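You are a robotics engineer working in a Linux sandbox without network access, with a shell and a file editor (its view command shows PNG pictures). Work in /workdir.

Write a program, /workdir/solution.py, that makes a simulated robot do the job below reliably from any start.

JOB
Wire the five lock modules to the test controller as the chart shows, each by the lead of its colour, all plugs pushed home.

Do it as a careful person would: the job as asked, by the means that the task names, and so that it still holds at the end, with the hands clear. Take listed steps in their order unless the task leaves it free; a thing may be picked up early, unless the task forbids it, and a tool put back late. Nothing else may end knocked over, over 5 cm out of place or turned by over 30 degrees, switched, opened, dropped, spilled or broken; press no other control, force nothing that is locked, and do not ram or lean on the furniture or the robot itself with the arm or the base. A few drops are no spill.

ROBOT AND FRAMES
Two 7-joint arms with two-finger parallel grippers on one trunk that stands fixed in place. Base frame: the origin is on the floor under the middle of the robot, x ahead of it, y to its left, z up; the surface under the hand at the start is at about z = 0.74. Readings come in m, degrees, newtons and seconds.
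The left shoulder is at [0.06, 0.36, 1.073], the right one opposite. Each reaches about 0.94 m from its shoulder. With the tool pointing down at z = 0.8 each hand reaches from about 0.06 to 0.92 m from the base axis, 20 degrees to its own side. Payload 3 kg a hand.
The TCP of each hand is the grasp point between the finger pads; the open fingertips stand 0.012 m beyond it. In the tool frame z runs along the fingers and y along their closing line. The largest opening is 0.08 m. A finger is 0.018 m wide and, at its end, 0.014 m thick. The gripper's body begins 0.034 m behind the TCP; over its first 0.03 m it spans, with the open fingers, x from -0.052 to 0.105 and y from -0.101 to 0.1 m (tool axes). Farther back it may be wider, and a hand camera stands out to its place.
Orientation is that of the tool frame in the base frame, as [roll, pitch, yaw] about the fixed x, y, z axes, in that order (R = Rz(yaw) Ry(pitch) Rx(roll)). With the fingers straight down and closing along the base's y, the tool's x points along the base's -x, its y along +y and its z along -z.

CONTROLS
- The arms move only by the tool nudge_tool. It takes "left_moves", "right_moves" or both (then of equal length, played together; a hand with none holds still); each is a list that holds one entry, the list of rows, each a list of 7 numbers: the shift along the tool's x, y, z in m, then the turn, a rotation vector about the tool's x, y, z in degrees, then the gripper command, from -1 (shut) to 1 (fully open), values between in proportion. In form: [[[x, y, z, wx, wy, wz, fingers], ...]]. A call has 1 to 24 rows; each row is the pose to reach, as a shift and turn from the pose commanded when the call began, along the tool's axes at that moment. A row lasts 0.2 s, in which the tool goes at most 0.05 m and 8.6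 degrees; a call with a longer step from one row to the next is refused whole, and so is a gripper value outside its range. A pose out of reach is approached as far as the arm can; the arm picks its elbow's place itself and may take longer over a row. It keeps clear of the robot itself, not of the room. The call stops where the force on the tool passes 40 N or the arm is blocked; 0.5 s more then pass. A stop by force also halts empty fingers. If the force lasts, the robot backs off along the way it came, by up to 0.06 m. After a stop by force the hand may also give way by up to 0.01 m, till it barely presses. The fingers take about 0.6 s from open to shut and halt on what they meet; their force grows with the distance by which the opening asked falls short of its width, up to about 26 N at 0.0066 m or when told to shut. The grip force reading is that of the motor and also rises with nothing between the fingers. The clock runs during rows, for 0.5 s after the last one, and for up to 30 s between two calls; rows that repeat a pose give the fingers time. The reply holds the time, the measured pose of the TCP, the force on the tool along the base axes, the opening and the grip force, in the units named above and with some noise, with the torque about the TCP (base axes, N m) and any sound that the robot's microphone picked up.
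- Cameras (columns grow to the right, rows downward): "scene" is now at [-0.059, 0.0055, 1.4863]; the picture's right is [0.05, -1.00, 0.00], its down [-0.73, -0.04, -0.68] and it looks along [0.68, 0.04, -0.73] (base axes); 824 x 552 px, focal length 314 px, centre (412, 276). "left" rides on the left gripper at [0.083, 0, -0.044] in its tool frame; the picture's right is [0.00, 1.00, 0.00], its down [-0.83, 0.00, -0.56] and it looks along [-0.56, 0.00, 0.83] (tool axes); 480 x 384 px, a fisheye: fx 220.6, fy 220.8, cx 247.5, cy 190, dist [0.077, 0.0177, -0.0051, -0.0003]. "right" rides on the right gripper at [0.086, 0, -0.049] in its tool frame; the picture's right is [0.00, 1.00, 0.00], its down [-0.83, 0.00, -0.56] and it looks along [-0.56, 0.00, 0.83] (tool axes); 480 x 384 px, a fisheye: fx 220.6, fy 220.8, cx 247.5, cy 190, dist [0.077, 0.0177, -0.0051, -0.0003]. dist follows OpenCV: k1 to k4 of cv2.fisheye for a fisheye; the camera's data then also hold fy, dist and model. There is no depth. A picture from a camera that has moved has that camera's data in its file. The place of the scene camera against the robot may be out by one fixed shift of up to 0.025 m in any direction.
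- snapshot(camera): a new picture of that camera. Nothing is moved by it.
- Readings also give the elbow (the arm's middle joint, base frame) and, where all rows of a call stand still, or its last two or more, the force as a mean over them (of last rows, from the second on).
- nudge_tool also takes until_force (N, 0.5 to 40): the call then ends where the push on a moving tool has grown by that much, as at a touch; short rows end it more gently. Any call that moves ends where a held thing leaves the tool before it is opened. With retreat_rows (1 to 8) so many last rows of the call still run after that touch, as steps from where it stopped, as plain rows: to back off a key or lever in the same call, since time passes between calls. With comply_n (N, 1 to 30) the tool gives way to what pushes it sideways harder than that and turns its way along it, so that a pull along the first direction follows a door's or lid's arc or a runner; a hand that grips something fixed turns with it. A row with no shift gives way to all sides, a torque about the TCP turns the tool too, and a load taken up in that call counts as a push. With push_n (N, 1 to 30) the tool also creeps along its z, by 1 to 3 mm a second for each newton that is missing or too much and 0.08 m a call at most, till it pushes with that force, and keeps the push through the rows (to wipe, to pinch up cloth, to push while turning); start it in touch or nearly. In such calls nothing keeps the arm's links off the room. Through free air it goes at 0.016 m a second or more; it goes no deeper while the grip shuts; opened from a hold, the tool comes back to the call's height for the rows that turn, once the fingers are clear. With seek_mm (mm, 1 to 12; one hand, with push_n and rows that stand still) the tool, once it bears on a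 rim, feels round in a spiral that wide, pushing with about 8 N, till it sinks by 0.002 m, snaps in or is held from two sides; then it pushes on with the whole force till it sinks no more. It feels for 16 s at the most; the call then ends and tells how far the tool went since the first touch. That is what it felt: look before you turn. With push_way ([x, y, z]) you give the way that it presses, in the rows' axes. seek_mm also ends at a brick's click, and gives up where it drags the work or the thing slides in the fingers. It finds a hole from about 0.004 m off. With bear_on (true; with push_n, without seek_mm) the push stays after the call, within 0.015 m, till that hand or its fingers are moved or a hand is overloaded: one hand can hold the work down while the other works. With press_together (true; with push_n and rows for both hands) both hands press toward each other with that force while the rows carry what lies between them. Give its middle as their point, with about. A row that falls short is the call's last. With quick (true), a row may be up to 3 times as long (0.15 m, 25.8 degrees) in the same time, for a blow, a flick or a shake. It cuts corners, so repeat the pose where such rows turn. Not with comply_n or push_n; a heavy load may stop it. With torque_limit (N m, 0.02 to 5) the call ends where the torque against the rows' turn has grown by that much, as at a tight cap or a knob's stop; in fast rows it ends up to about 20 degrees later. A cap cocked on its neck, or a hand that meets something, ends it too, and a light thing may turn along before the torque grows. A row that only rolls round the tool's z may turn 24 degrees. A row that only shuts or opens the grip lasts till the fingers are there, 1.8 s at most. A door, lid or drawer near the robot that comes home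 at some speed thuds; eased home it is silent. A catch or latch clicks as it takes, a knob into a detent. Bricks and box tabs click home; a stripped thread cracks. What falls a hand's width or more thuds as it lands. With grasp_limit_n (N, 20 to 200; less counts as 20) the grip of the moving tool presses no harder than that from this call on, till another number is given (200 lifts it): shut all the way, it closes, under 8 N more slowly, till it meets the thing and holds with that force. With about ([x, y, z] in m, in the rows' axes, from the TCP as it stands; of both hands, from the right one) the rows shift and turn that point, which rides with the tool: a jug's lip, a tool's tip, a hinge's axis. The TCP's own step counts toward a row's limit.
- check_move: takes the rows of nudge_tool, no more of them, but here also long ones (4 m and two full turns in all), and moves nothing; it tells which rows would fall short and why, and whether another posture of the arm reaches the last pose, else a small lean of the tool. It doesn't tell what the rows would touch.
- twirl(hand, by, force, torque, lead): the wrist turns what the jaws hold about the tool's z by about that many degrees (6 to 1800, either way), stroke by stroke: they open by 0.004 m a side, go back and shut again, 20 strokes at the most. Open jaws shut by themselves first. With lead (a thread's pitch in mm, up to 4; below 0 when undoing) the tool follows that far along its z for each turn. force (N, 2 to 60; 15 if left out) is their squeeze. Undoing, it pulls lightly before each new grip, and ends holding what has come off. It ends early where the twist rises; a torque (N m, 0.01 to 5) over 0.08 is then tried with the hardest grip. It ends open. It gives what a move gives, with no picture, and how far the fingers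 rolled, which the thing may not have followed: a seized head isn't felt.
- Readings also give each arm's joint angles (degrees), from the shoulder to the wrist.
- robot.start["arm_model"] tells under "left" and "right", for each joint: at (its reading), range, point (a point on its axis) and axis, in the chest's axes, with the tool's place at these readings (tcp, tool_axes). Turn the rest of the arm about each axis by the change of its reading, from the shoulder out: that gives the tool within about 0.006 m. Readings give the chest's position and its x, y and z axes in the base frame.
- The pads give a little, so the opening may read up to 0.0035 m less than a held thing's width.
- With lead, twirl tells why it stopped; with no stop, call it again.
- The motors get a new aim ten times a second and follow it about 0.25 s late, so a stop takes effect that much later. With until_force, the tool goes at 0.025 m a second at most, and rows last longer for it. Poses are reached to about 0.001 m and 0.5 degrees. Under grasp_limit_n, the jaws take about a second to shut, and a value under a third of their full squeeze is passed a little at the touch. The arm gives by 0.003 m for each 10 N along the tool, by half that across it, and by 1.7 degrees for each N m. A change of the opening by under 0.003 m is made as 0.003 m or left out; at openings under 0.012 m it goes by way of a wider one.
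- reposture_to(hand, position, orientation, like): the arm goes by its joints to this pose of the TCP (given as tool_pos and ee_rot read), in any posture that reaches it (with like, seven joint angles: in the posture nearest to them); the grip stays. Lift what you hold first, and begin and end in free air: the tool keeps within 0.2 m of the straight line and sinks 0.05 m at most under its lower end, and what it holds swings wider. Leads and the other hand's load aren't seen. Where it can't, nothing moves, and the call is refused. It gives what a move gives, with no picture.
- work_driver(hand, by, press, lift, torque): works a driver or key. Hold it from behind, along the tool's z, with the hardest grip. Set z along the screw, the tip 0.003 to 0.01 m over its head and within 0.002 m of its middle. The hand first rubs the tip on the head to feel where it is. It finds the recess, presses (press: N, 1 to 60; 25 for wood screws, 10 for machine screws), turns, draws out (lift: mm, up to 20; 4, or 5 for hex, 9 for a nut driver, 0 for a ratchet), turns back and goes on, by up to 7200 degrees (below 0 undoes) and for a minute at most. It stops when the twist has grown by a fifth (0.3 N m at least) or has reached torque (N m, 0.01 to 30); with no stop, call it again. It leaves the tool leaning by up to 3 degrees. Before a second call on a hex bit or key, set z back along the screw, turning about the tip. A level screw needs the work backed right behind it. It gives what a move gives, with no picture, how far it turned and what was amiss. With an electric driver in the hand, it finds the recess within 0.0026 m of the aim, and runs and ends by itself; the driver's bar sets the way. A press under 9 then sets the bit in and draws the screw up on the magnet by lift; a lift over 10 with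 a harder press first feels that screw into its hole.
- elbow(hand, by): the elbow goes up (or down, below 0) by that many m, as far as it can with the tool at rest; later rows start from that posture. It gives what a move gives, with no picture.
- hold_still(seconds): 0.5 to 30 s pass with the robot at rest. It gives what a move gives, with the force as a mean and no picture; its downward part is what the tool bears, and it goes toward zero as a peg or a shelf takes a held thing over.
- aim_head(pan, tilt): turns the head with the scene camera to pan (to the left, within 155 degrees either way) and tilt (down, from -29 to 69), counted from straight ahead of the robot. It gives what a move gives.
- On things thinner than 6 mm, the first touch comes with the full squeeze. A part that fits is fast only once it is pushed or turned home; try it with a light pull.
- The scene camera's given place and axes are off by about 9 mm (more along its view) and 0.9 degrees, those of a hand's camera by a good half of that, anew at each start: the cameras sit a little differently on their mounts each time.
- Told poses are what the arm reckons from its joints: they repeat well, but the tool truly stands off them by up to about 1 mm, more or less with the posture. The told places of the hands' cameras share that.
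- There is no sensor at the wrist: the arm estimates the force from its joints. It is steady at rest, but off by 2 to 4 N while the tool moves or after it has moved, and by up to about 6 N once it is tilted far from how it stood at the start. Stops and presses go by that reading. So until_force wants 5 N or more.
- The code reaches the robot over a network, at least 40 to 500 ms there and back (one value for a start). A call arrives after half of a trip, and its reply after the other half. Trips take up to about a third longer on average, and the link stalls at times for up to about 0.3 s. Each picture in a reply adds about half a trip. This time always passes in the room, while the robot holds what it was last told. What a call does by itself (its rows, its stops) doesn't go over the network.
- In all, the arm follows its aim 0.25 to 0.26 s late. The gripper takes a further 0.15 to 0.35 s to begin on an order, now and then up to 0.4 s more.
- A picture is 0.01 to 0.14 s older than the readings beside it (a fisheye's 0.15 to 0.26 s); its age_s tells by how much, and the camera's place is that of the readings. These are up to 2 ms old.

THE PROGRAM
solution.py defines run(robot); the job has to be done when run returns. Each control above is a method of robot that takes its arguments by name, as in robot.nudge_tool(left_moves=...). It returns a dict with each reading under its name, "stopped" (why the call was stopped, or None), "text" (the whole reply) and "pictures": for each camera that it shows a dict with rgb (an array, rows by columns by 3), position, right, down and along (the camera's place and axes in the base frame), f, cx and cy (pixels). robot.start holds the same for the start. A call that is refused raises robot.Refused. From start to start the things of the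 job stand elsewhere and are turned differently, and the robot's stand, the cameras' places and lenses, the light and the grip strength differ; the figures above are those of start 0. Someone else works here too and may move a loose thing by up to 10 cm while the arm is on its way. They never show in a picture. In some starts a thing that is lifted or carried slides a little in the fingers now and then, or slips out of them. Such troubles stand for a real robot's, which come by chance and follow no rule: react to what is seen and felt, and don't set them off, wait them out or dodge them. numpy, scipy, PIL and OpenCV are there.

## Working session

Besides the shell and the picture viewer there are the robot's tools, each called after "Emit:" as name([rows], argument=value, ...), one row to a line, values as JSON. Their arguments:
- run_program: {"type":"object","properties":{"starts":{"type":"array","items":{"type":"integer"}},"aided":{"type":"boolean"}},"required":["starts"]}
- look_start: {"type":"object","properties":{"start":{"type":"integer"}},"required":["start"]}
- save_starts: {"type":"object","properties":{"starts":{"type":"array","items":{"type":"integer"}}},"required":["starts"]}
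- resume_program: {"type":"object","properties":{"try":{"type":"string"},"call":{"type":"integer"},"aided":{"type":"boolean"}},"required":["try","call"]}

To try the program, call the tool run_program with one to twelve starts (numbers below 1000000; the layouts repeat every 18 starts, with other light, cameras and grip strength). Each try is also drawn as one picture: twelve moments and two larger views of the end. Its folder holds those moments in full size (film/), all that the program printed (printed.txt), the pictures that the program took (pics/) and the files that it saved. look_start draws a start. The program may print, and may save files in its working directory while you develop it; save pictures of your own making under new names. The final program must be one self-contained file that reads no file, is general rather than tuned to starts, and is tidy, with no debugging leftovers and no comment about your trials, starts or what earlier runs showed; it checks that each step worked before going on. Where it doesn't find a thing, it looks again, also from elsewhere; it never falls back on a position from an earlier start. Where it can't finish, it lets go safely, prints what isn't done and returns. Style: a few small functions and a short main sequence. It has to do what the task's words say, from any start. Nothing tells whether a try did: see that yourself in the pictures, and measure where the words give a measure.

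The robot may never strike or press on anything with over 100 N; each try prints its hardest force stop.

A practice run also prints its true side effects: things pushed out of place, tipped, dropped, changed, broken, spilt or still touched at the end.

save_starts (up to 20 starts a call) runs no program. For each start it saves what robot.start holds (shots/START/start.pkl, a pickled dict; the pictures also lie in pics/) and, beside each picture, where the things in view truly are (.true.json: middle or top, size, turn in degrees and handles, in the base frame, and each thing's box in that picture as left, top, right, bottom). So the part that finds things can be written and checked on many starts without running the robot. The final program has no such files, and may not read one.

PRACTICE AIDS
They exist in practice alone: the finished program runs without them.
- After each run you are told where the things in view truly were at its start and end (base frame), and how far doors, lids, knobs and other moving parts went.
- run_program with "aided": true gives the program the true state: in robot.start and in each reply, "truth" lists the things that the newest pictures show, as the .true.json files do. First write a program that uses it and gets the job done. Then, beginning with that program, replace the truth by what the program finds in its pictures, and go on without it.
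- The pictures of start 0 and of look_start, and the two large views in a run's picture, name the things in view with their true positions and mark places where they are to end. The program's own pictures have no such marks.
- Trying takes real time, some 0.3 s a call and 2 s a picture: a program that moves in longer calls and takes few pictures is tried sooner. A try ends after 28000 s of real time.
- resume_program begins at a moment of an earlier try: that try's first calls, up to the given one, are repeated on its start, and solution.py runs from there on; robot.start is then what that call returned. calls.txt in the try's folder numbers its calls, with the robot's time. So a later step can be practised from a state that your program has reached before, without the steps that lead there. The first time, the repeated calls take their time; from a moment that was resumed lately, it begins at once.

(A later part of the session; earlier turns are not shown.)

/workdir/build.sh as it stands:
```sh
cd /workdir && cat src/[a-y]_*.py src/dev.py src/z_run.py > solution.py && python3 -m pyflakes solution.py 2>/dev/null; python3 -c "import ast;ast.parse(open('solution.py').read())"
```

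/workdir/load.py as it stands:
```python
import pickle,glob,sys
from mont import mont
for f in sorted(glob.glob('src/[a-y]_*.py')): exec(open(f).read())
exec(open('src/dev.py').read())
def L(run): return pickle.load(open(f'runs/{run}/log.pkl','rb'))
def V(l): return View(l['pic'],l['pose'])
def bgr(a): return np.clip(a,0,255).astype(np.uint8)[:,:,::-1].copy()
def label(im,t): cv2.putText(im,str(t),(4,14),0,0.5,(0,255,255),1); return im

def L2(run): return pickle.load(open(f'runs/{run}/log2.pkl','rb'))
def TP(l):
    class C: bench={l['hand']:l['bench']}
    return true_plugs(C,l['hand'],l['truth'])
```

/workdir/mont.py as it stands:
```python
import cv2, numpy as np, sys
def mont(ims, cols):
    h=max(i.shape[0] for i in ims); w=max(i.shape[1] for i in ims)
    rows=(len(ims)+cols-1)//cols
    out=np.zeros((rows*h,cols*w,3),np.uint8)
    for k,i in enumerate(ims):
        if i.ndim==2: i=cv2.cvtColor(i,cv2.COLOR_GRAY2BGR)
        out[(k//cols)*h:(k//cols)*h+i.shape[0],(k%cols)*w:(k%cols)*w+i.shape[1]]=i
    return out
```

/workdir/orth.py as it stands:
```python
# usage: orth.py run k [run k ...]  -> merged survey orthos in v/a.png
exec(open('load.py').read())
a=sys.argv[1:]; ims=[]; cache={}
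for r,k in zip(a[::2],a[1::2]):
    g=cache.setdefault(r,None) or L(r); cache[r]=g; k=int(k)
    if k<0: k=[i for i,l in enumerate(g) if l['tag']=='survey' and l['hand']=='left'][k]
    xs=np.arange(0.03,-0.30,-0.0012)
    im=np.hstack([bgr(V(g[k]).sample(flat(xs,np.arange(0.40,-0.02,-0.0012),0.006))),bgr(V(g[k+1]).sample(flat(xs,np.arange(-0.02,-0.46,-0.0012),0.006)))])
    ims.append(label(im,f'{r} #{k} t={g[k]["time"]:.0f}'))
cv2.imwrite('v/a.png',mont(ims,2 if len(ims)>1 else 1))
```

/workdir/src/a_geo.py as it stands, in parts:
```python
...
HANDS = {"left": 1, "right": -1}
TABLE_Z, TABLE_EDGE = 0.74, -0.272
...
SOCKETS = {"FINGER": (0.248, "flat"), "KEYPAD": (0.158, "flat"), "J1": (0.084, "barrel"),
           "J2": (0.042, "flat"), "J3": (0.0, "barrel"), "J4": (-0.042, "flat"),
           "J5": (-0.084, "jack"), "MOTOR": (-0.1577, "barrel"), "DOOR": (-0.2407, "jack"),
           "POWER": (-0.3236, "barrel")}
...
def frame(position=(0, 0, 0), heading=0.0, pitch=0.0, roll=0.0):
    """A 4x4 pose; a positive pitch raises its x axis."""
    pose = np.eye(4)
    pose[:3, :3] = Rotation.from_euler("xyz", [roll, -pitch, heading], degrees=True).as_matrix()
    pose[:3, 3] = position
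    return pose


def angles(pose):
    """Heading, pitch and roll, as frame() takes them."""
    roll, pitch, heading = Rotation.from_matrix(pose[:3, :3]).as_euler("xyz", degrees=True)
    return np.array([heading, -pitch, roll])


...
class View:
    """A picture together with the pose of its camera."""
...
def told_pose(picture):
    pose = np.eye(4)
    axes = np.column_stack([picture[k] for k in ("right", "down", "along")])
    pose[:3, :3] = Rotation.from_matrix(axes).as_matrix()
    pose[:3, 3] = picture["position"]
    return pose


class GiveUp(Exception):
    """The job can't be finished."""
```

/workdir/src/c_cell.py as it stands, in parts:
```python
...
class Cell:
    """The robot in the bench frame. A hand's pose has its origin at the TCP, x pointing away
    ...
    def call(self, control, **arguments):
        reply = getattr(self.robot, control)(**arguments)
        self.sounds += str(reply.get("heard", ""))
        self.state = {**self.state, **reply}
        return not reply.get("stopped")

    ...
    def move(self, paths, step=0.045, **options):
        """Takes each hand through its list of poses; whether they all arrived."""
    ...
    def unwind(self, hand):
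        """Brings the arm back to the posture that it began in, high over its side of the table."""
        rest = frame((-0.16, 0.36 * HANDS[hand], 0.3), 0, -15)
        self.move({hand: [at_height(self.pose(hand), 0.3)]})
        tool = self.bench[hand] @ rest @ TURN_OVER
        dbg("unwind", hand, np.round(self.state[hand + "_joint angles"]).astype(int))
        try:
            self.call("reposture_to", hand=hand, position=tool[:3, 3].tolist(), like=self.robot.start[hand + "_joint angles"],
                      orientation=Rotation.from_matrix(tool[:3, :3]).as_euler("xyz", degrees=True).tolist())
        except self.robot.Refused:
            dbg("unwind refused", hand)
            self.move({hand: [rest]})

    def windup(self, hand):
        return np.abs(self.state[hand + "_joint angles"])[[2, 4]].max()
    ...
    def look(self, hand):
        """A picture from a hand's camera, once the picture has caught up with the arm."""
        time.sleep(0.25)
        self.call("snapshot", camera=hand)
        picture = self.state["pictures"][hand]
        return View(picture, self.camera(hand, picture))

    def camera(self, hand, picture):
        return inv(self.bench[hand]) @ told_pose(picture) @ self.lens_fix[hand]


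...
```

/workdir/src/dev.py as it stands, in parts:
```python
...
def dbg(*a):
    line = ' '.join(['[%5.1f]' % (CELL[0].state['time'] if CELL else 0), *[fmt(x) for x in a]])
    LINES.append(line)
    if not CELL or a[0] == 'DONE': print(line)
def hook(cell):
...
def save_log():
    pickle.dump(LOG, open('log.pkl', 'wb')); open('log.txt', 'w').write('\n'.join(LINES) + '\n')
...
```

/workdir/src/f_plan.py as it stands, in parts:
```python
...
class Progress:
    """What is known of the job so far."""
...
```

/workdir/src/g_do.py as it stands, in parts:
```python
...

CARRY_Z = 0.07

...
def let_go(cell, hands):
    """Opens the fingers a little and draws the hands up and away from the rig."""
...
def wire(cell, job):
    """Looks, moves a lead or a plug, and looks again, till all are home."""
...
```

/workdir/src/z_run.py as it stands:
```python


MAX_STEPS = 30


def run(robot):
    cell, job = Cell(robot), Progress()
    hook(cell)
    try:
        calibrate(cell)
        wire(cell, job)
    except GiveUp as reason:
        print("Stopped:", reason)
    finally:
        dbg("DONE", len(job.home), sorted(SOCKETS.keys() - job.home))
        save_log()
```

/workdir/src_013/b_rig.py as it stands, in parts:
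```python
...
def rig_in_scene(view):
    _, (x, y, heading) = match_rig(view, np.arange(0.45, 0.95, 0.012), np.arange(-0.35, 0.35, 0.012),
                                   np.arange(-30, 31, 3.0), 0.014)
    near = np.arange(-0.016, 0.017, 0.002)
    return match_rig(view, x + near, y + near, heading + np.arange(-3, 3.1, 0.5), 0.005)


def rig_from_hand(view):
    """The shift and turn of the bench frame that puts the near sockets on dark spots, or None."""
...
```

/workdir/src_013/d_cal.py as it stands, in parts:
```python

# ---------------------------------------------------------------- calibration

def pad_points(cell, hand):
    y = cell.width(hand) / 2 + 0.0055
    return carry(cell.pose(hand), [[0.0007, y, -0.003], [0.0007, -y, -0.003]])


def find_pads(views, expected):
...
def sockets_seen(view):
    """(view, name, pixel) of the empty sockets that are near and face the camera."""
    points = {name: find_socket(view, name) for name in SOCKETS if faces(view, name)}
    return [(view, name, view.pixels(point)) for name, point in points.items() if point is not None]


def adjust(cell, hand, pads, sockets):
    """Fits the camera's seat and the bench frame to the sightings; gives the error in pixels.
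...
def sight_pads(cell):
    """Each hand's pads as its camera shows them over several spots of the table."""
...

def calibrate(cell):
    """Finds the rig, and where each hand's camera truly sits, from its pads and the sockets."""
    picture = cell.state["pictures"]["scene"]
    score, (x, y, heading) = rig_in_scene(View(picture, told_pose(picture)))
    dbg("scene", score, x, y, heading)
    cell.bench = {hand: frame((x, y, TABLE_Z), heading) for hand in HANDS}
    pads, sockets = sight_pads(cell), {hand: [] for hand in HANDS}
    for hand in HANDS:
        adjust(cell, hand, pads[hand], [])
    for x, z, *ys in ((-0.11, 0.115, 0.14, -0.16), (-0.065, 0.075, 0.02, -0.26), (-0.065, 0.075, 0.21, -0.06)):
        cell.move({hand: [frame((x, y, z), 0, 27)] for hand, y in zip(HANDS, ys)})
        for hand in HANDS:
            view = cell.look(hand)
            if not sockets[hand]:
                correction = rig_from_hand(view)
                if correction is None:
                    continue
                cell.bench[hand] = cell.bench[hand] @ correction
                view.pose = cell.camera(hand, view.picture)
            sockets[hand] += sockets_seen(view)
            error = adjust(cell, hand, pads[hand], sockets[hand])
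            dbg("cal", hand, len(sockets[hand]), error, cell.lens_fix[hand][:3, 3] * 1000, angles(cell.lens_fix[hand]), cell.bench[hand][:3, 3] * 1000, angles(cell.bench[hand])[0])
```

```bash
cd /workdir && cat > t26.py <<'E'
exec(open('load.py').read())
R={}
for d in sorted(glob.glob('shots/*/start.pkl'),key=lambda s:int(s.split('/')[1])):
    n=int(d.split('/')[1]); s=pickle.load(open(d,'rb')); p=s['pictures']['scene']
    sc,(x,y,h)=rig_in_scene(View(p,told_pose(p)))
    R.setdefault(n%18,[]).append('%d:%.2f(%.0f,%.0f,%.1f)'%(n,sc,x*1000,y*1000,h))
for k in sorted(R): print(*R[k])
E
python3 t26.py; grep -h "hand rig" runs/01[345]_*/log.txt | awk '{print $NF}' | sort -n | head -5 | tr '\n' ' '; grep -h "\] cal " runs/01[45]_*/log.txt | sed 's/.*cal //' | awk '{print $1,$2,$3}' | tr '\n' ';' | cut -c1-1500
```

```text
0:0.70(756,6,2.5) 108:0.67(690,-2,-1.0)
1:0.74(600,108,0.0) 109:0.74(586,76,0.0)
2:0.72(710,-34,0.5) 110:0.70(678,-92,-1.0)
3:0.73(580,88,-0.5) 111:0.72(600,96,0.0)
4:0.70(576,42,0.0) 112:0.72(588,42,0.5)
5:0.67(696,-2,-0.5) 113:0.70(682,-18,0.0)
6:0.70(720,-24,-0.5) 114:0.72(756,2,1.0)
7:0.68(688,18,0.5) 115:0.71(688,2,0.0)
8:0.70(736,48,1.5) 116:0.65(722,40,2.5)
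9:0.72(604,-68,1.0) 117:0.73(582,-54,0.5)
10:0.72(644,72,0.5) 100:0.74(628,84,-0.5) 118:0.74(648,88,-0.5)
11:0.73(736,92,0.5) 101:0.75(730,92,0.5) 119:0.68(750,76,3.0)
12:0.70(754,-38,-0.5) 102:0.72(746,-14,0.0)
13:0.72(642,148,1.5) 103:0.72(616,142,-0.5)
14:0.73(570,-22,-0.5) 104:0.73(592,-26,0.0)
15:0.74(768,0,-1.0) 105:0.73(730,-12,-1.5)
16:0.71(724,62,1.0) 106:0.67(684,34,0.5)
17:0.71(780,-16,-0.5) 107:0.69(780,-14,1.5)
0.9702 0.9703 0.9709 0.9776 0.9856 left 5 0.03481;right 7 0.0583;left 11 0.08621;right 10 0.06857;left 14 0.1043;right 16 0.07202;left 6 0.02339;right 7 0.04674;left 12 0.03993;right 10 0.04578;left 15 0.06907;right 16 0.09394;left 7 0.05718;right 7 0.06447;left 13 0.06029;right 10 0.09756;left 16 0.1277;right 16 0.08005;left 5 0.03962;right 5 0.09947;left 11 0.1067;right 8 0.08477;left 14 0.1055;right 14 0.08388;left 6 0.03591;right 7 0.05443;left 12 0.08052;right 10 0.0531;left 15 0.07305;right 16 0.1086;left 5 0.03002;right 7 0.08831;left 11 0.0559;right 10 0.09307;left 14 0.1921;right 16 0.1064;left 6 0.06112;right 6 0.05549;left 12 0.1037;right 9 0.06093;left 15 0.1367;right 15 0.06623;left 7 0.0448;right 7 0.0584;left 13 0.1037;right 10 0.05491;left 16 0.1968;right 16 0.09965;left 5 0.02891;right 6 0.03807;left 11 0.06736;right 9 0.06602;left 14 0.0502;right 15 0.0656;left 6 0.07788;right 7 0.0418;left 12 0.05352;right 10 0.08115;left 15 0.07521;right 16 0.07121;left 6 0.03303;right 7 0.07653;left 12 0.05629;right 10 0.09662;left 15 0.07918;right 16 0.08135;left 6 0.03948;right 7 0.03768;left 12 0.05468;right 10 0.08106;left 15 0.08455;right 16 0.04197;
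```

```bash
cd /workdir && python3 - <<'E'
s=open('src/d_cal.py').read()
i=s.index('def calibrate')
s=s[:i]+'''def sight_rig(cell):
    """The bench frame, roughly, as the scene camera shows it."""
    for next_tilt in (40, 55, 47):
        picture = cell.state["pictures"]["scene"]
        score, (x, y, heading) = rig_in_scene(View(picture, told_pose(picture)))
        dbg("scene", score, x, y, heading)
        if score > 0.5:
            return frame((x, y, TABLE_Z), heading)
        cell.call("aim_head", pan=0, tilt=next_tilt)
        cell.call("snapshot", camera="scene")
    raise GiveUp("the controller can't be found")


def calibrate(cell):
    """Finds the rig, and where each hand's camera truly sits, from its pads and the sockets."""
    cell.bench = dict.fromkeys(HANDS, sight_rig(cell))
    pads, sockets = sight_pads(cell), {hand: [] for hand in HANDS}
    errors = {hand: adjust(cell, hand, pads[hand], []) for hand in HANDS}
    for x, z, *ys in SOCKET_LOOKS:
        cell.move({hand: [frame((x, y, z), 0, 27)] for hand, y in zip(HANDS, ys)})
        for hand in HANDS:
            view = cell.look(hand)
            if not sockets[hand]:
                correction = rig_from_hand(view)
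                if correction is None:
                    continue
                cell.bench[hand] = cell.bench[hand] @ correction
                view.pose = cell.camera(hand, view.picture)
            sockets[hand] += sockets_seen(view)
            errors[hand] = adjust(cell, hand, pads[hand], sockets[hand])
            dbg("cal", hand, len(sockets[hand]), errors[hand], cell.lens_fix[hand][:3, 3] * 1000, angles(cell.lens_fix[hand]), cell.bench[hand][:3, 3] * 1000, angles(cell.bench[hand])[0])
        if all(len(sockets[hand]) > 12 and errors[hand] < 0.6 for hand in HANDS):
            return
    raise GiveUp("the sockets can't be made out")

'''
s=s.replace('''# ---------------------------------------------------------------- calibration
''','''# ---------------------------------------------------------------- calibration

# Where the hands look at the sockets from, for as long as needed: x, z, the left y, the right y.
SOCKET_LOOKS = ((-0.11, 0.115, 0.14, -0.16), (-0.065, 0.075, 0.02, -0.26), (-0.065, 0.075, 0.21, -0.06),
                (-0.09, 0.09, 0.10, -0.20), (-0.13, 0.10, 0.18, -0.10), (-0.08, 0.065, 0.06, -0.24))

''')
open('src/d_cal.py','w').write(s)
s=open('src/c_cell.py').read()
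s=s.replace('''        reply = getattr(self.robot, control)(**arguments)
''','''        """Whether the call was accepted and ran to its end."""
        try:
            reply = getattr(self.robot, control)(**arguments)
        except self.robot.Refused:
            dbg("REFUSED", control, __import__("sys").exc_info()[1])
            return False
''')
s=s.replace('''        try:
            self.call("reposture_to", hand=hand, position=tool[:3, 3].tolist(), like=self.robot.start[hand + "_joint angles"],
                      orientation=Rotation.from_matrix(tool[:3, :3]).as_euler("xyz", degrees=True).tolist())
        except self.robot.Refused:
            dbg("unwind refused", hand)
            self.move({hand: [rest]})
''','''        if not self.call("reposture_to", hand=hand, position=tool[:3, 3].tolist(), like=self.robot.start[hand + "_joint angles"],
                         orientation=Rotation.from_matrix(tool[:3, :3]).as_euler("xyz", degrees=True).tolist()):
            self.move({hand: [rest]})
''')
open('src/c_cell.py','w').write(s)
open('src/z_run.py','w').write('''

def run(robot):
    cell, job = Cell(robot), Progress()
    hook(cell)
    try:
        calibrate(cell)
        wire(cell, job)
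    except GiveUp as reason:
        let_go(cell, HANDS)
        print(f"Stopped: {reason}. Not plugged in: {', '.join(sorted(SOCKETS.keys() - job.home))}.")
    dbg("DONE", len(job.home), sorted(SOCKETS.keys() - job.home))
    save_log()
''')
s=open('src/g_do.py').read()
s=s.replace('CARRY_Z = 0.07','CARRY_Z, MAX_STEPS = 0.07, 40')
open('src/g_do.py','w').write(s)
E
sh build.sh
```

```text
(no output)
```

Emit:
run_program(starts=[8,9,10,12,13,15,17,21], aided=true)

```text
start 8: the program ran to its end; ended at 373 s after 215 calls; force stops 0; side effects: none; picture: runs/017_start8/film.png
truly, at the start (base frame, m): white lead middle [0.658, -0.115, 0.742]; white plug middle [0.608, 0.141, 0.746], turned 11.0 degrees; white plug middle [0.706, -0.37, 0.746], turned -170.0 degrees; red lead middle [0.552, -0.071, 0.743]; red plug middle [0.556, 0.177, 0.746], turned 22.0 degrees; red plug middle [0.515, -0.327, 0.746], turned 177.0 degrees; blue lead middle [0.675, -0.05, 0.743]; blue plug middle [0.684, 0.211, 0.746], turned -3.0 degrees; blue plug middle [0.65, -0.308, 0.746], turned 170.0 degrees; green lead middle [0.545, 0.034, 0.742]; green plug middle [0.517, 0.294, 0.746], turned 7.0 degrees; green plug middle [0.579, -0.226, 0.746], turned -173.0 degrees; yellow lead middle [0.638, 0.124, 0.743]; yellow plug middle [0.631, 0.385, 0.746], turned 2.0 degrees; yellow plug middle [0.611, -0.133, 0.746], turned 167.0 degrees; wiring chart middle [0.939, 0.127, 0.923], turned -90.0 degrees
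truly, at the end (base frame, m): white lead middle [0.657, 0.111, 0.758]; white plug middle [0.73, 0.286, 0.776], turned -90.0 degrees; white plug middle [0.73, 0.08, 0.776], turned -90.0 degrees; red lead middle [0.604, 0.0, 0.755]; red plug middle [0.731, 0.122, 0.776], turned -90.0 degrees; red plug middle [0.731, -0.12, 0.776], turned -90.0 degrees; blue lead middle [0.629, 0.057, 0.755]; blue plug middle [0.73, 0.196, 0.776], turned -90.0 degrees; blue plug middle [0.73, -0.004, 0.775], turned -90.0 degrees; green lead middle [0.597, -0.115, 0.755]; green plug middle [0.733, -0.046, 0.776], turned -90.0 degrees; green plug middle [0.733, -0.203, 0.776], turned -90.0 degrees; yellow lead middle [0.64, -0.094, 0.755]; yellow plug middle [0.731, 0.038, 0.776], turned -90.0 degrees; yellow plug middle [0.731, -0.286, 0.776], turned -90.0 degrees; wiring chart middle [0.939, 0.127, 0.923], turned -90.0 degrees
[371.5] DONE 10 []

start 9: the program ran to its end; ended at 460 s after 269 calls; force stops 0; side effects: none; picture: runs/017_start9/film.png
truly, at the start (base frame, m): white lead middle [0.493, -0.227, 0.743]; white plug middle [0.463, 0.03, 0.746], turned 9.0 degrees; white plug middle [0.523, -0.485, 0.746], turned -171.0 degrees; red lead middle [0.43, -0.232, 0.742]; red plug middle [0.387, 0.025, 0.746], turned 9.0 degrees; red plug middle [0.469, -0.49, 0.746], turned -171.0 degrees; blue lead middle [0.546, -0.126, 0.742]; blue plug middle [0.546, 0.134, 0.746], turned 0.0 degrees; blue plug middle [0.542, -0.387, 0.746], turned 180.0 degrees; green lead middle [0.452, -0.012, 0.742]; green plug middle [0.464, 0.251, 0.746], turned -2.0 degrees; green plug middle [0.453, -0.274, 0.746], turned -173.0 degrees; yellow lead middle [0.461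, -0.079, 0.744]; yellow plug middle [0.43, 0.163, 0.746], turned 31.0 degrees; yellow plug middle [0.481, -0.332, 0.746], turned -163.0 degrees; wiring chart middle [0.808, -0.115, 0.923], turned -86.0 degrees
truly, at the end (base frame, m): white lead middle [0.46, 0.048, 0.754]; white plug middle [0.58, 0.185, 0.776], turned -88.0 degrees; white plug middle [0.58, -0.02, 0.776], turned -89.0 degrees; red lead middle [0.454, -0.102, 0.756]; red plug middle [0.581, 0.022, 0.776], turned -90.0 degrees; red plug middle [0.58, -0.22, 0.775], turned -90.0 degrees; blue lead middle [0.503, -0.025, 0.755]; blue plug middle [0.58, 0.095, 0.776], turned -87.0 degrees; blue plug middle [0.58, -0.105, 0.776], turned -88.0 degrees; green lead middle [0.47, -0.184, 0.752]; green plug middle [0.583, -0.146, 0.776], turned -90.0 degrees; green plug middle [0.583, -0.303, 0.776], turned -90.0 degrees; yellow lead middle [0.469, -0.224, 0.754]; yellow plug middle [0.581, -0.062, 0.776], turned -90.0 degrees; yellow plug middle [0.58, -0.386, 0.775], turned -90.0 degrees; wiring chart middle [0.808, -0.115, 0.923], turned -86.0 degrees
[459.1] DONE 10 []

start 10: the program ran to its end; ended at 363 s after 228 calls; force stops 0; side effects: none; picture: runs/017_start10/film.png
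truly, at the start (base frame, m): white lead middle [0.498, -0.036, 0.742]; white plug middle [0.501, 0.224, 0.746], turned -1.0 degrees; white plug middle [0.493, -0.295, 0.746], turned 177.0 degrees; red lead middle [0.419, 0.017, 0.742]; red plug middle [0.433, 0.277, 0.746], turned -3.0 degrees; red plug middle [0.401, -0.243, 0.746], turned 177.0 degrees; blue lead middle [0.562, -0.015, 0.742]; blue plug middle [0.577, 0.245, 0.746], turned -4.0 degrees; blue plug middle [0.544, -0.275, 0.746], turned 176.0 degrees; green lead middle [0.476, 0.064, 0.742]; green plug middle [0.493, 0.327, 0.746], turned -6.0 degrees; green plug middle [0.458, -0.198, 0.746], turned 176.0 degrees; yellow lead middle [0.525, 0.138, 0.744]; yellow plug middle [0.545, 0.398, 0.746], turned -6.0 degrees; yellow plug middle [0.488, -0.118, 0.748], turned 165.0 degrees; wiring chart middle [0.874, -0.028, 0.923], turned -78.0 degrees
truly, at the end (base frame, m): white lead middle [0.506, 0.207, 0.754]; white plug middle [0.63, 0.336, 0.776], turned -90.0 degrees; white plug middle [0.63, 0.13, 0.776], turned -90.0 degrees; red lead middle [0.503, 0.049, 0.757]; red plug middle [0.631, 0.172, 0.776], turned -90.0 degrees; red plug middle [0.631, -0.07, 0.776], turned -90.0 degrees; blue lead middle [0.508, 0.113, 0.753]; blue plug middle [0.63, 0.246, 0.776], turned -90.0 degrees; blue plug middle [0.629, 0.045, 0.775], turned -88.0 degrees; green lead middle [0.499, -0.059, 0.755]; green plug middle [0.633, 0.004, 0.776], turned -90.0 degrees; green plug middle [0.633, -0.153, 0.776], turned -90.0 degrees; yellow lead middle [0.519, -0.071, 0.755]; yellow plug middle [0.631, 0.088, 0.776], turned -90.0 degrees; yellow plug middle [0.631, -0.236, 0.776], turned -90.0 degrees; wiring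 chart middle [0.874, -0.028, 0.923], turned -78.0 degrees
[362.2] DONE 10 []

start 12: the program ran to its end; ended at 412 s after 229 calls; force stops 0; side effects: none; picture: runs/017_start12/film.png
truly, at the start (base frame, m): white lead middle [0.634, -0.102, 0.742]; white plug middle [0.627, 0.158, 0.746], turned 1.0 degrees; white plug middle [0.637, -0.362, 0.746], turned -179.0 degrees; red lead middle [0.543, -0.05, 0.742]; red plug middle [0.543, 0.21, 0.746], turned 0.0 degrees; red plug middle [0.54, -0.311, 0.746], turned 180.0 degrees; blue lead middle [0.7, -0.064, 0.742]; blue plug middle [0.693, 0.196, 0.746], turned 1.0 degrees; blue plug middle [0.703, -0.324, 0.746], turned -179.0 degrees; green lead middle [0.598, 0.004, 0.742]; green plug middle [0.613, 0.267, 0.746], turned -3.0 degrees; green plug middle [0.58, -0.258, 0.746], turned 177.0 degrees; yellow lead middle [0.658, 0.004, 0.742]; yellow plug middle [0.652, 0.264, 0.746], turned 1.0 degrees; yellow plug middle [0.66, -0.257, 0.746], turned -179.0 degrees
truly, at the end (base frame, m): white lead middle [0.641, 0.069, 0.756]; white plug middle [0.73, 0.236, 0.776], turned -89.0 degrees; white plug middle [0.73, 0.03, 0.776], turned -89.0 degrees; red lead middle [0.604, -0.051, 0.755]; red plug middle [0.731, 0.072, 0.776], turned -90.0 degrees; red plug middle [0.731, -0.17, 0.776], turned -90.0 degrees; blue lead middle [0.628, 0.013, 0.757]; blue plug middle [0.73, 0.146, 0.776], turned -89.0 degrees; blue plug middle [0.73, -0.054, 0.775], turned -91.0 degrees; green lead middle [0.638, -0.104, 0.757]; green plug middle [0.733, -0.096, 0.776], turned -90.0 degrees; green plug middle [0.733, -0.253, 0.776], turned -91.0 degrees; yellow lead middle [0.636, -0.154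, 0.754]; yellow plug middle [0.731, -0.012, 0.776], turned -90.0 degrees; yellow plug middle [0.731, -0.336, 0.776], turned -90.0 degrees; wiring chart middle [0.986, 0.012, 0.923], turned -103.0 degrees
[410.6] DONE 10 []

start 13: the program ran to its end; ended at 458 s after 281 calls; force stops 0; side effects: none; picture: runs/017_start13/film.png
truly, at the start (base frame, m): white lead middle [0.525, 0.06, 0.742]; white plug middle [0.524, 0.32, 0.746], turned 0.0 degrees; white plug middle [0.522, -0.201, 0.746], turned 180.0 degrees; red lead middle [0.467, -0.008, 0.742]; red plug middle [0.454, 0.253, 0.746], turned 3.0 degrees; red plug middle [0.478, -0.268, 0.746], turned -177.0 degrees; blue lead middle [0.59, 0.06, 0.743]; blue plug middle [0.558, 0.316, 0.746], turned 16.0 degrees; blue plug middle [0.601, -0.2, 0.746], turned -176.0 degrees; green lead middle [0.484, 0.202, 0.743]; green plug middle [0.475, 0.464, 0.746], turned 0.0 degrees; green plug middle [0.546, -0.048, 0.75], turned -149.0 degrees; yellow lead middle [0.558, 0.127, 0.742]; yellow plug middle [0.573, 0.388, 0.746], turned -4.0 degrees; yellow plug middle [0.539, -0.133, 0.746], turned 176.0 degrees; wiring chart middle [0.868, 0.104, 0.923], turned -87.0 degrees
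truly, at the end (base frame, m): white lead middle [0.533, 0.251, 0.754]; white plug middle [0.631, 0.386, 0.776], turned -90.0 degrees; white plug middle [0.63, 0.18, 0.776], turned -89.0 degrees; red lead middle [0.504, 0.098, 0.755]; red plug middle [0.631, 0.222, 0.776], turned -90.0 degrees; red plug middle [0.631, -0.02, 0.776], turned -90.0 degrees; blue lead middle [0.545, 0.156, 0.763]; blue plug middle [0.63, 0.296, 0.776], turned -89.0 degrees; blue plug middle [0.63, 0.096, 0.776], turned -91.0 degrees; green lead middle [0.53, 0.037, 0.758]; green plug middle [0.633, 0.054, 0.776], turned -90.0 degrees; green plug middle [0.633, -0.103, 0.776], turned -90.0 degrees; yellow lead middle [0.574, 0.011, 0.766]; yellow plug middle [0.631, 0.138, 0.776], turned -90.0 degrees; yellow plug middle [0.631, -0.186, 0.776], turned -91.0 degrees; wiring chart middle [0.868, 0.104, 0.923], turned -87.0 degrees
[457.3] DONE 10 []

start 15: the program ran to its end; ended at 370 s after 243 calls; force stops 0; side effects: none; picture: runs/017_start15/film.png
truly, at the start (base frame, m): white lead middle [0.63, -0.162, 0.742]; white plug middle [0.601, 0.097, 0.746], turned 6.0 degrees; white plug middle [0.655, -0.421, 0.746], turned -174.0 degrees; red lead middle [0.553, -0.143, 0.742]; red plug middle [0.498, 0.11, 0.746], turned 10.0 degrees; red plug middle [0.592, -0.4, 0.746], turned -169.0 degrees; blue lead middle [0.686, -0.094, 0.742]; blue plug middle [0.692, 0.167, 0.746], turned -2.0 degrees; blue plug middle [0.683, -0.355, 0.746], turned -180.0 degrees; green lead middle [0.534, -0.025, 0.743]; green plug middle [0.551, 0.235, 0.746], turned 1.0 degrees; green plug middle [0.509, -0.286, 0.746], turned 176.0 degrees; yellow lead middle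 [0.669, 0.014, 0.742]; yellow plug middle [0.674, 0.275, 0.746], turned -1.0 degrees; yellow plug middle [0.662, -0.247, 0.746], turned 179.0 degrees
truly, at the end (base frame, m): white lead middle [0.608, 0.104, 0.754]; white plug middle [0.73, 0.236, 0.776], turned -90.0 degrees; white plug middle [0.73, 0.03, 0.776], turned -90.0 degrees; red lead middle [0.612, -0.073, 0.756]; red plug middle [0.731, 0.072, 0.776], turned -90.0 degrees; red plug middle [0.731, -0.17, 0.776], turned -90.0 degrees; blue lead middle [0.653, -0.009, 0.762]; blue plug middle [0.73, 0.146, 0.776], turned -89.0 degrees; blue plug middle [0.73, -0.054, 0.776], turned -90.0 degrees; green lead middle [0.606, -0.145, 0.757]; green plug middle [0.733, -0.096, 0.775], turned -90.0 degrees; green plug middle [0.733, -0.253, 0.776], turned -90.0 degrees; yellow lead middle [0.621, -0.171, 0.753]; yellow plug middle [0.731, -0.012, 0.776], turned -90.0 degrees; yellow plug middle [0.731, -0.336, 0.776], turned -90.0 degrees; wiring chart middle [0.973, -0.081, 0.923], turned -91.0 degrees
[368.9] DONE 10 []

start 17: the program ran to its end; ended at 338 s after 229 calls; force stops 0; side effects: none; picture: runs/017_start17/film.png
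truly, at the start (base frame, m): white lead middle [0.626, -0.136, 0.742]; white plug middle [0.62, 0.124, 0.746], turned 1.0 degrees; white plug middle [0.629, -0.396, 0.746], turned -179.0 degrees; red lead middle [0.52, -0.032, 0.742]; red plug middle [0.505, 0.228, 0.746], turned 3.0 degrees; red plug middle [0.53, -0.293, 0.746], turned -177.0 degrees; blue lead middle [0.705, -0.064, 0.742]; blue plug middle [0.707, 0.197, 0.746], turned -1.0 degrees; blue plug middle [0.7, -0.324, 0.746], turned 179.0 degrees; green lead middle [0.572, -0.043, 0.742]; green plug middle [0.555, 0.219, 0.746], turned 3.0 degrees; green plug middle [0.586, -0.306, 0.746], turned -177.0 degrees; yellow lead middle [0.655, 0.043, 0.742]; yellow plug middle [0.649, 0.303, 0.746], turned 1.0 degrees; yellow plug middle [0.658, -0.218, 0.746], turned -179.0 degrees
truly, at the end (base frame, m): white lead middle [0.606, 0.107, 0.754]; white plug middle [0.731, 0.236, 0.776], turned -90.0 degrees; white plug middle [0.73, 0.03, 0.776], turned -90.0 degrees; red lead middle [0.604, -0.052, 0.757]; red plug middle [0.731, 0.072, 0.776], turned -90.0 degrees; red plug middle [0.731, -0.17, 0.776], turned -90.0 degrees; blue lead middle [0.676, 0.008, 0.755]; blue plug middle [0.73, 0.146, 0.776], turned -90.0 degrees; blue plug middle [0.73, -0.054, 0.777], turned -90.0 degrees; green lead middle [0.599, -0.155, 0.754]; green plug middle [0.733, -0.096, 0.776], turned -90.0 degrees; green plug middle [0.733, -0.253, 0.776], turned -90.0 degrees; yellow lead middle [0.674, -0.145, 0.755]; yellow plug middle [0.73, -0.012, 0.777], turned -90.0 degrees; yellow plug middle [0.731, -0.336, 0.776], turned -90.0 degrees; wiring chart middle [0.983, -0.06, 0.923], turned -88.0 degrees
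[337.5] DONE 10 []

start 21: the program ran to its end; ended at 428 s after 270 calls; force stops 0; side effects: none; picture: runs/017_start21/film.png
truly, at the start (base frame, m): white lead middle [0.462, -0.034, 0.743]; white plug middle [0.473, 0.226, 0.746], turned -3.0 degrees; white plug middle [0.445, -0.293, 0.746], turned 178.0 degrees; red lead middle [0.421, 0.08, 0.742]; red plug middle [0.463, 0.334, 0.746], turned -1.0 degrees; red plug middle [0.375, -0.174, 0.746], turned 170.0 degrees; blue lead middle [0.535, 0.007, 0.742]; blue plug middle [0.548, 0.268, 0.746], turned -3.0 degrees; blue plug middle [0.519, -0.253, 0.746], turned 177.0 degrees; green lead middle [0.419, -0.02, 0.743]; green plug middle [0.433, 0.242, 0.746], turned -3.0 degrees; green plug middle [0.402, -0.282, 0.746], turned -179.0 degrees; yellow lead middle [0.449, 0.042, 0.743]; yellow plug middle [0.507, 0.294, 0.746], turned -10.0 degrees; yellow plug middle [0.436, -0.214, 0.746], turned -170.0 degrees; wiring chart middle [0.82, -0.045, 0.923], turned -85.0 degrees
truly, at the end (base frame, m): white lead middle [0.491, 0.175, 0.758]; white plug middle [0.58, 0.336, 0.776], turned -89.0 degrees; white plug middle [0.58, 0.13, 0.776], turned -89.0 degrees; red lead middle [0.455, 0.054, 0.755]; red plug middle [0.581, 0.172, 0.776], turned -90.0 degrees; red plug middle [0.581, -0.07, 0.776], turned -90.0 degrees; blue lead middle [0.396, 0.109, 0.731]; blue plug middle [0.296, 0.209, 0.583], turned -154.0 degrees; blue plug middle [0.525, -0.083, 0.746], turned 0.0 degrees; green lead middle [0.455, -0.043, 0.756]; green plug middle [0.583, 0.004, 0.776], turned -90.0 degrees; green plug middle [0.583, -0.153, 0.776], turned -90.0 degrees; yellow lead middle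 [0.522, -0.044, 0.764]; yellow plug middle [0.581, 0.088, 0.776], turned -90.0 degrees; yellow plug middle [0.581, -0.236, 0.776], turned -91.0 degrees; wiring chart middle [0.82, -0.045, 0.923], turned -85.0 degrees
Stopped: no further plug can be taken. Not plugged in: J4, KEYPAD.
[428.1] DONE 8 ['J4', 'KEYPAD']
```

```bash
cd /workdir && python3 brief.py 017_start8 017_start9 017_start10 017_start12 017_start13 017_start15 017_start17 017_start21 | cut -c1-260; python3 orth.py 017_start21 10 017_start21 13 017_start21 16 017_start21 19 017_start21 22 017_start21 -1
```

```text
017_start8
 24 #10 KEYPAD:l(-90,0)t-0 w27 lay -140,173,7 h90
 45 #13 J4:r(90,0)t-0 w27 lay -128,-341,8 h-88
 68 #16 KEYPAD(2.7 -1.6 -1.7 h-1 p-9) KEYPAD:l w15 J4:r w15 held(1.9 -0.1 -2.4 h1 p-9) OK OK
125 #22 J2:r(180,0)t12 w15 lay -128,-413,7 h-89
150 #25 FINGER:l w15 J2:r w15 OK OK
206 #31 POWER:r(0,0.036)t12 w15 J3:l(0,0.036)t12 w15 bo bo OK OK
264 #37 DOOR:r w15 J5:l w15 OK OK
318 #43 MOTOR:r w15 J1:l w15 OK OK
372 #49 DONE 10 []
017_start9
 22 #10 J4:r(90,0)t12 w27 lay -151,-318,8 h-89
 43 #13 KEYPAD:l(-90,0)t12 w27 lay -176,174,7 h89
 66 #16 KEYPAD:l w15 J4:r(0,0.036)t12 w15 bo OK OK unw-l
127 #22 J2(5.2 0.3 2.6 h-1 p-0) J2:r w15 lay -176,-425,8 h-89 unw-r
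163 #25 FINGER:r c3.2 w14 bo lay -127,-5,7 h83
186 #28 FINGER:r(0,-0.012)t12 w14 bo lay -128,-54,7 h82
212 #31 FINGER:l(180,0)t-0 w15 bo lay -139,77,7 h86
235 #34 FINGER:l c1.2 w15 J2:r w15 bo held(2.5 0.5 -1.7 h0 p-7) FAIL 0.6 F[-29. 3. 6.] moreOK feel OK
301 #40 DOOR:r(0,0.036)t12 w14 J5:l w15 bo OK OK
354 #46 POWER:r w14 J3:l w15 OK OK
403 #52 MOTOR:r w15 J1:l w15 OK OK unw-r
459 #58 DONE 10 []
017_start10
 21 #10 KEYPAD:l(-90,0)t-0 w27 !26 row 4 : the held thing left the tool;  [] lay -141,147,54 h88
 38 #13 J4:r(90,0)t-0 w27 !37 row 3 : the held thing left the tool;  []
 54 #16 J4:l(90,0)t12 c2.8 w27 lay -128,-330,8 h-89
 80 #19 KEYPAD:l w15 J4:r w15 OK OK
131 #25 J3:l(-90,0)t-0 w27 lay -127,305,7 h86
151 #28 POWER:r w15 J3:l w15 OK OK
203 #34 FINGER:l(0,0.024)t12 w15 J2:r w15 OK OK
256 #40 DOOR:r w15 J5:l w15 OK OK
305 #46 MOTOR:r [114,28,-82,158,54,31,76] w15 J1:l w15 OK OK unw-r
362 #52 DONE 10 []
017_start12
 26 #10 J4:r(90,0)t12 w27 lay -151,-306,7 h-89
 50 #13 KEYPAD:l(-90,0)t12 w27 lay -151,221,7 h90
 76 #16 KEYPAD:l w15 J4:r w15 OK OK
132 #22 POWER:r(90,0)t-0 c3.0 w27 bo lay -128,-186,7 h-89
158 #25 J3:l(-90,0)t-0 c3.0 w27 bo lay -127,329,7 h89
181 #28 J3(1.1 0.7 -2.4 h-0 p-9) POWER:r(0,0.036)t12 w15 J3:l(0,0.036)t12 w15 bo bo OK held(0.4 -0.6 -1.9 h0 p-8) OK
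243 #34 FINGER:l(0,0.012)t12 w15 J2:r w15 OK OK
300 #40 DOOR:r w15 J5:l w15 OK OK
356 #46 MOTOR:r w15 J1:l w15 OK OK
411 #52 DONE 10 []
017_start13
 23 #10 J4:r(90,0)t12 w27 lay -163,-342,9 h-90
 44 #13 KEYPAD:l(-90,0)t-0 w27 bo lay -200,174,6 h90
 65 #16 KEYPAD:l w15 J4:r w15 bo OK OK
115 #22 POWER:r(90,0)t-0 c3.0 w27 bo lay -140,-269,7 h-90
138 #25 J3:l(-90,0)t-0 w27 lay -127,246,8 h88
157 #28 DOOR:r(90,0)t-0 w27 lay -140,-138,8 h-86
178 #31 J3(0.2 -0.2 -2.0 h-1 p-9) POWER:r(0,0.036)t12 c1.2 w14 J3:l(0,0.036)t12 w15 bo bo OK held(0.7 -0.7 -1.7 h-1 p-8) fit z-1.2 p10 tipz 3.8 FAIL 8.2 F[-30. 4. 9.] FAIL 5.7 F[-2. -1. 0.] lay -128,90,7 h90
247 #37 J3:r(0,0.012)t12 c1.8 w15 bo held(-1.4 -0.4 -1.8 h0 p10) feel OK
286 #41 FINGER:l w15 J2:r(0,0.012)t12 w14 OK OK
334 #47 DOOR:l w15 lay -128,-185,7 h-85
356 #50 DOOR:r w15 J5:l w15 OK OK
408 #56 MOTOR:r w15 J1:l w15 OK OK
457 #62 DONE 10 []
017_start15
 20 #10 J4:r(90,0)t-0 w27 lay -127,-306,7 h-90
 40 #13 KEYPAD:l(-90,0)t12 w27 lay -127,210,6 h89
 60 #16 KEYPAD:l w15 J4:r w15 OK OK
109 #22 POWER:r(90,0)t-0 c3.0 w27 bo lay -128,-234,7 h-90
130 #25 J3:l(-90,0)t-0 c3.0 w27 bo lay -127,281,6 h89
150 #28 POWER:r(0,0.036)t12 w15 J3:l(0,0.036)t12 w15 bo bo OK OK
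201 #34 J2:r(180,0)t-0 w15 lay -199,-414,7 h-89
223 #37 FINGER:l w15 J2:r w15 OK OK
273 #43 MOTOR:r w15 J1:l w15 OK OK
322 #49 DOOR:r w15 J5:l w15 OK OK
369 #55 DONE 10 []
017_start17
 20 #10 J4:r(90,0)t12 w27 lay -140,-234,7 h-90
 40 #13 KEYPAD:l(-90,0)t12 w27 lay -128,209,6 h87
 60 #16 KEYPAD(-0.2 -2.1 -1.9 h1 p-9) KEYPAD:l w15 J4:r(0,-0.012)t12 w15 bo held(0.3 -0.7 -1.6 h0 p-9) OK OK
108 #22 J3:l(180,0)t-0 c2.6 w14 bo lay -140,317,6 h89
130 #25 POWER:r(90,0)t-0 w27 lay -140,-210,6 h-90
149 #28 POWER:r(0,0.036)t12 w14 J3:l(0,0.036)t12 w15 bo bo OK OK
198 #34 FINGER:l(0,0.024)t12 w15 J2:r w15 OK OK
247 #40 DOOR:r w15 J5:l w15 OK OK
292 #46 MOTOR:r w15 J1:l w15 OK OK
338 #52 DONE 10 []
017_start21
 22 #10 KEYPAD:l(-90,0)t12 w27 lay -211,113,7 h90
 45 #13 J4:r(90,0)t-0 w27 lay -199,-319,8 h-88
 67 #16 KEYPAD:r w15 bo lay -211,174,6 h89
 92 #19 J4:l w15 lay -126,-209,8 h-77
118 #22 J4:r(180,0)t-0 w15 bo lay -151,-246,7 h-80
142 #25 J3:l(-90,0)t-0 w27 lay -175,210,7 h90
162 #28 J3(0.5 -1.1 -2.2 h-0 p-9) POWER:r w14 J3:l(0,0.036)t12 w15 bo bo OK held(0.8 0.1 -2.7 h-0 p-9) OK
214 #34 FINGER:l w15 J2:r w15 OK OK
262 #40 MOTOR:r [126,37,-82,156,60,40,90] w15 J1:l w15 OK OK unw-r
319 #46 KEYPAD!BAD unw-l DOOR:r w15 J5:l(0,0.024)t12 [-77,-27,105,152,47,31,85] w15 OK OK unw-l unw-r
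394 #52 MISS
397 #54 MISS
400 #56 MISS
403 #58 MISS
405 #60 MISS
408 #62 MISS
410 #64 MISS
413 #66 MISS
416 #68 MISS
419 #70 MISS
422 #72 MISS
426 #74 MISS DONE 8 ['J4', 'KEYPAD']
```

View /workdir/runs/017_start21/film.png

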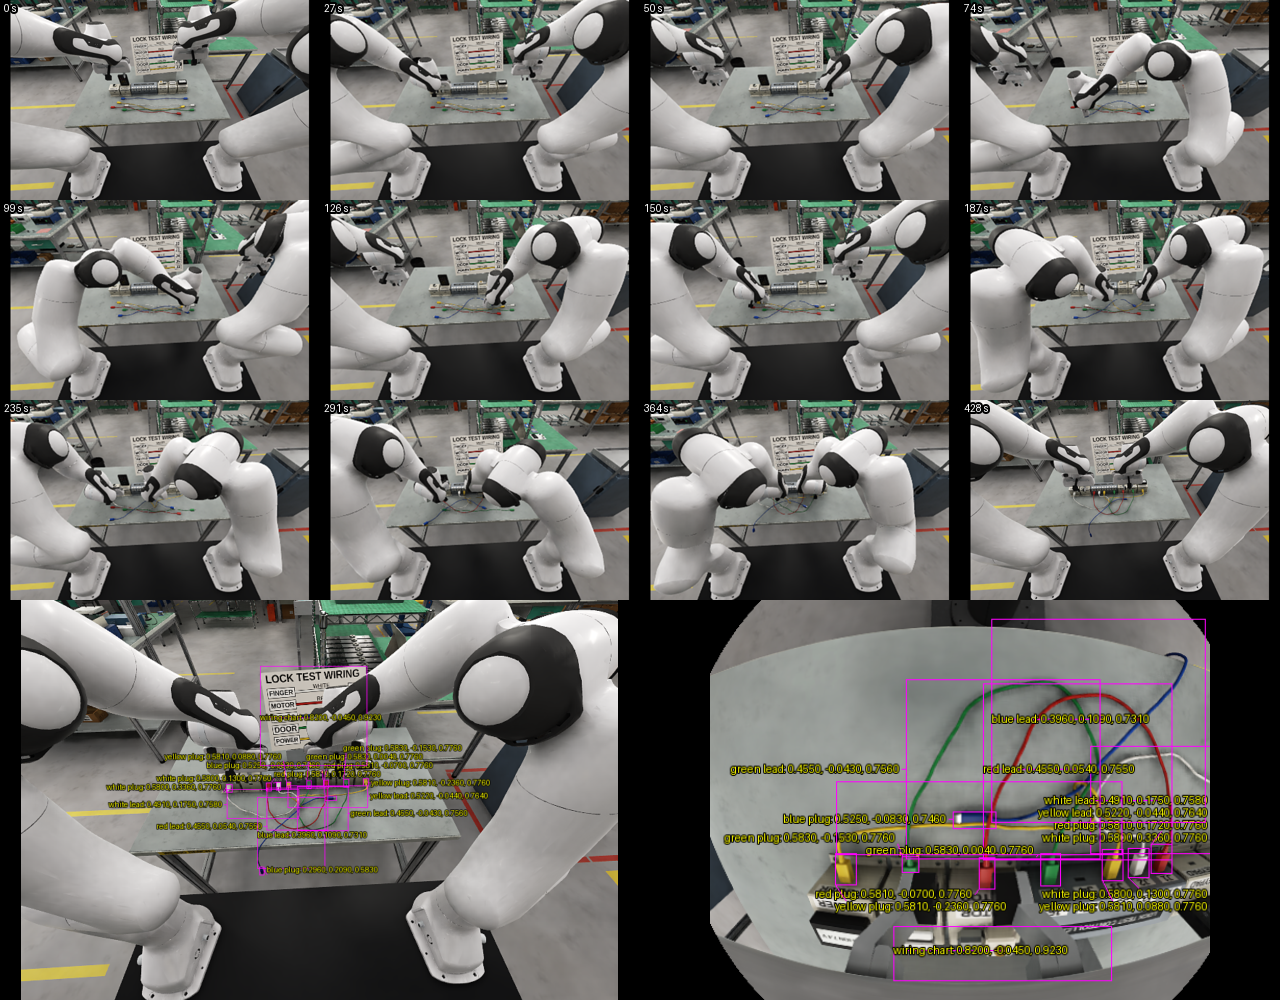

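View /workdir/v/a.png

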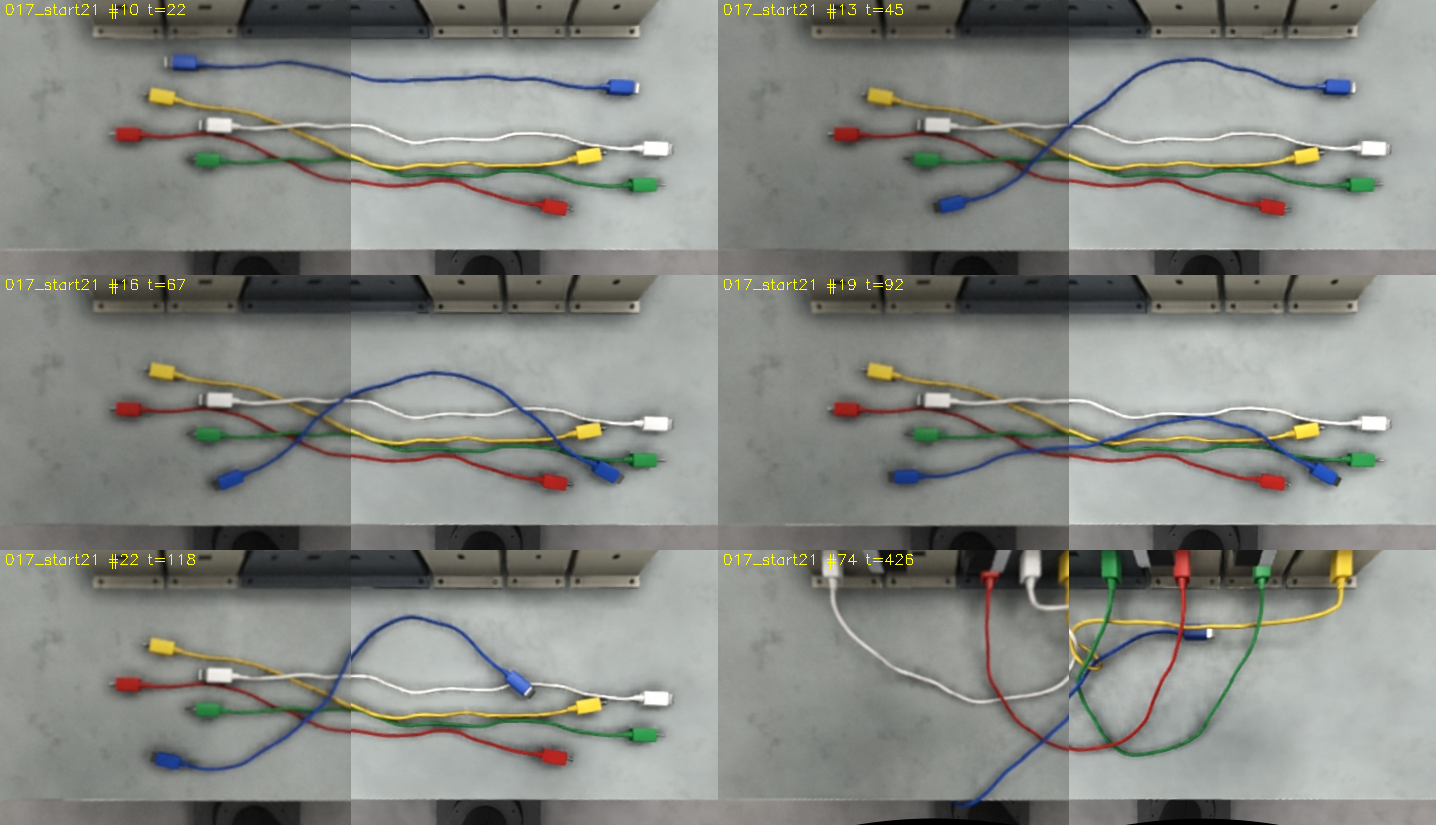

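```bash
cd /workdir && grep "survey\|grip\|lay" runs/017_start21/log.txt | sed 's/FINGER.*KEYPAD/KEYPAD/; s/J5:.*//' | head -32 | cut -c1-170
```

```text
[ 22.1] survey #10  KEYPAD:-46,180,87/1.2 J4:-75,-342,-94/1.2 
[ 27.0] grip KEYPAD left (-90, 0) t12 1.518 False [-20,18,27,140,-22,22,24]
[ 39.0] lay [-0.211,0.1137,0.0077] [90.1,-0.1,-0.2]
[ 44.7] survey #13  KEYPAD:-213,122,103/1.4 J4:-75,-340,-93/1.2 
[ 49.9] grip J4 right (90, 0) t-0 1.726 False [11,12,2,145,-4,19,20]
[ 60.7] lay [-0.1993,-0.319,0.0087] [-88.5,0.2,-0.]
[ 66.8] survey #16  KEYPAD:-214,125,112/1.4 J4:-205,-325,-119/1.3 
[ 73.8] grip KEYPAD right (0, 0) t12 1.4 False [33,39,29,104,-23,40,-38]
[ 85.3] lay [-0.2117,0.1741,0.0066] [89.9,0.2,-0.]
[ 91.8] survey #19  KEYPAD:-211,176,92/1.3 J4:-207,-324,-120/1.3 
[ 98.9] grip J4 left (0, 0) t12 1.628 False [35,43,29,98,-23,43,-46]
[110.5] lay [-0.1268,-0.2098,0.0087] [-77.3,0.1,0.2]
[118.1] survey #22  KEYPAD:-222,200,78/1.3 J4:-129,-220,-131/1.3 
[123.5] grip J4 right (180, 0) t-0 1.656 False [16,12,12,147,-3,19,-18]
[135.6] lay [-0.1518,-0.2464,0.0075] [-80.9,0.3,-0.1]
[142.1] survey #25  KEYPAD:-223,203,81/1.3 J4:-150,-256,-112/1.3 
[146.5] grip J3 left (-90, 0) t-0 2.1 False [6,10,2,149,-1,16,-2]
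[156.5] lay [-0.1754,0.2104,0.0076] [90.2,0.,-0.1]
[161.5] survey #28  KEYPAD:-225,204,83/1.3 J4:-148,-256,-115/1.3 
[167.3] grip POWER right (0, 0) t12 0.1809 True [10,5,11,155,-14,21,115]
[174.4] grip J3 left (0, 0.036) t12 0.79 True [4,0,4,162,-11,19,116]
[213.5] survey #34  KEYPAD:-225,206,87/1.3 J4:-145,-240,-132/1.2 
[219.5] grip FINGER left (0, 0) t12 0.09375 True [58,11,-37,150,6,22,94]
[225.6] grip J2 right (0, 0) t12 0 True [19,4,-9,157,-10,21,111]
[261.6] survey #40  J1:-130,246,89/1.4 MOTOR:-217,-264,-100/1.4 KEYPAD:-256,252,111/1.4 J4:-160,-157,-111/1.3 
[268.3] grip MOTOR right (0, 0) t12 0.2597 True [126,37,-82,156,60,40,90]
[274.2] grip J1 left (0, 0) t12 0 True [-8,5,11,155,-13,21,104]
[319.0] survey #46  KEYPAD:-267,266,91/1.0!BAD(-10.1 -4.5 1.8 h-29 p-0) J4:-159,-156,-116/1.3 
[334.8] grip DOOR right (0, 0) t12 0.1557 True [13,-2,0,165,-12,18,116]
[344.0] grip J5 left (0, 0.024) t12 0.2966 True [-77,-27,105,152,47,31,85]
[393.9] survey #52 MISSING in 8 min 0.84
[397.2] survey #54 MISSING in 8 min 0.55
```

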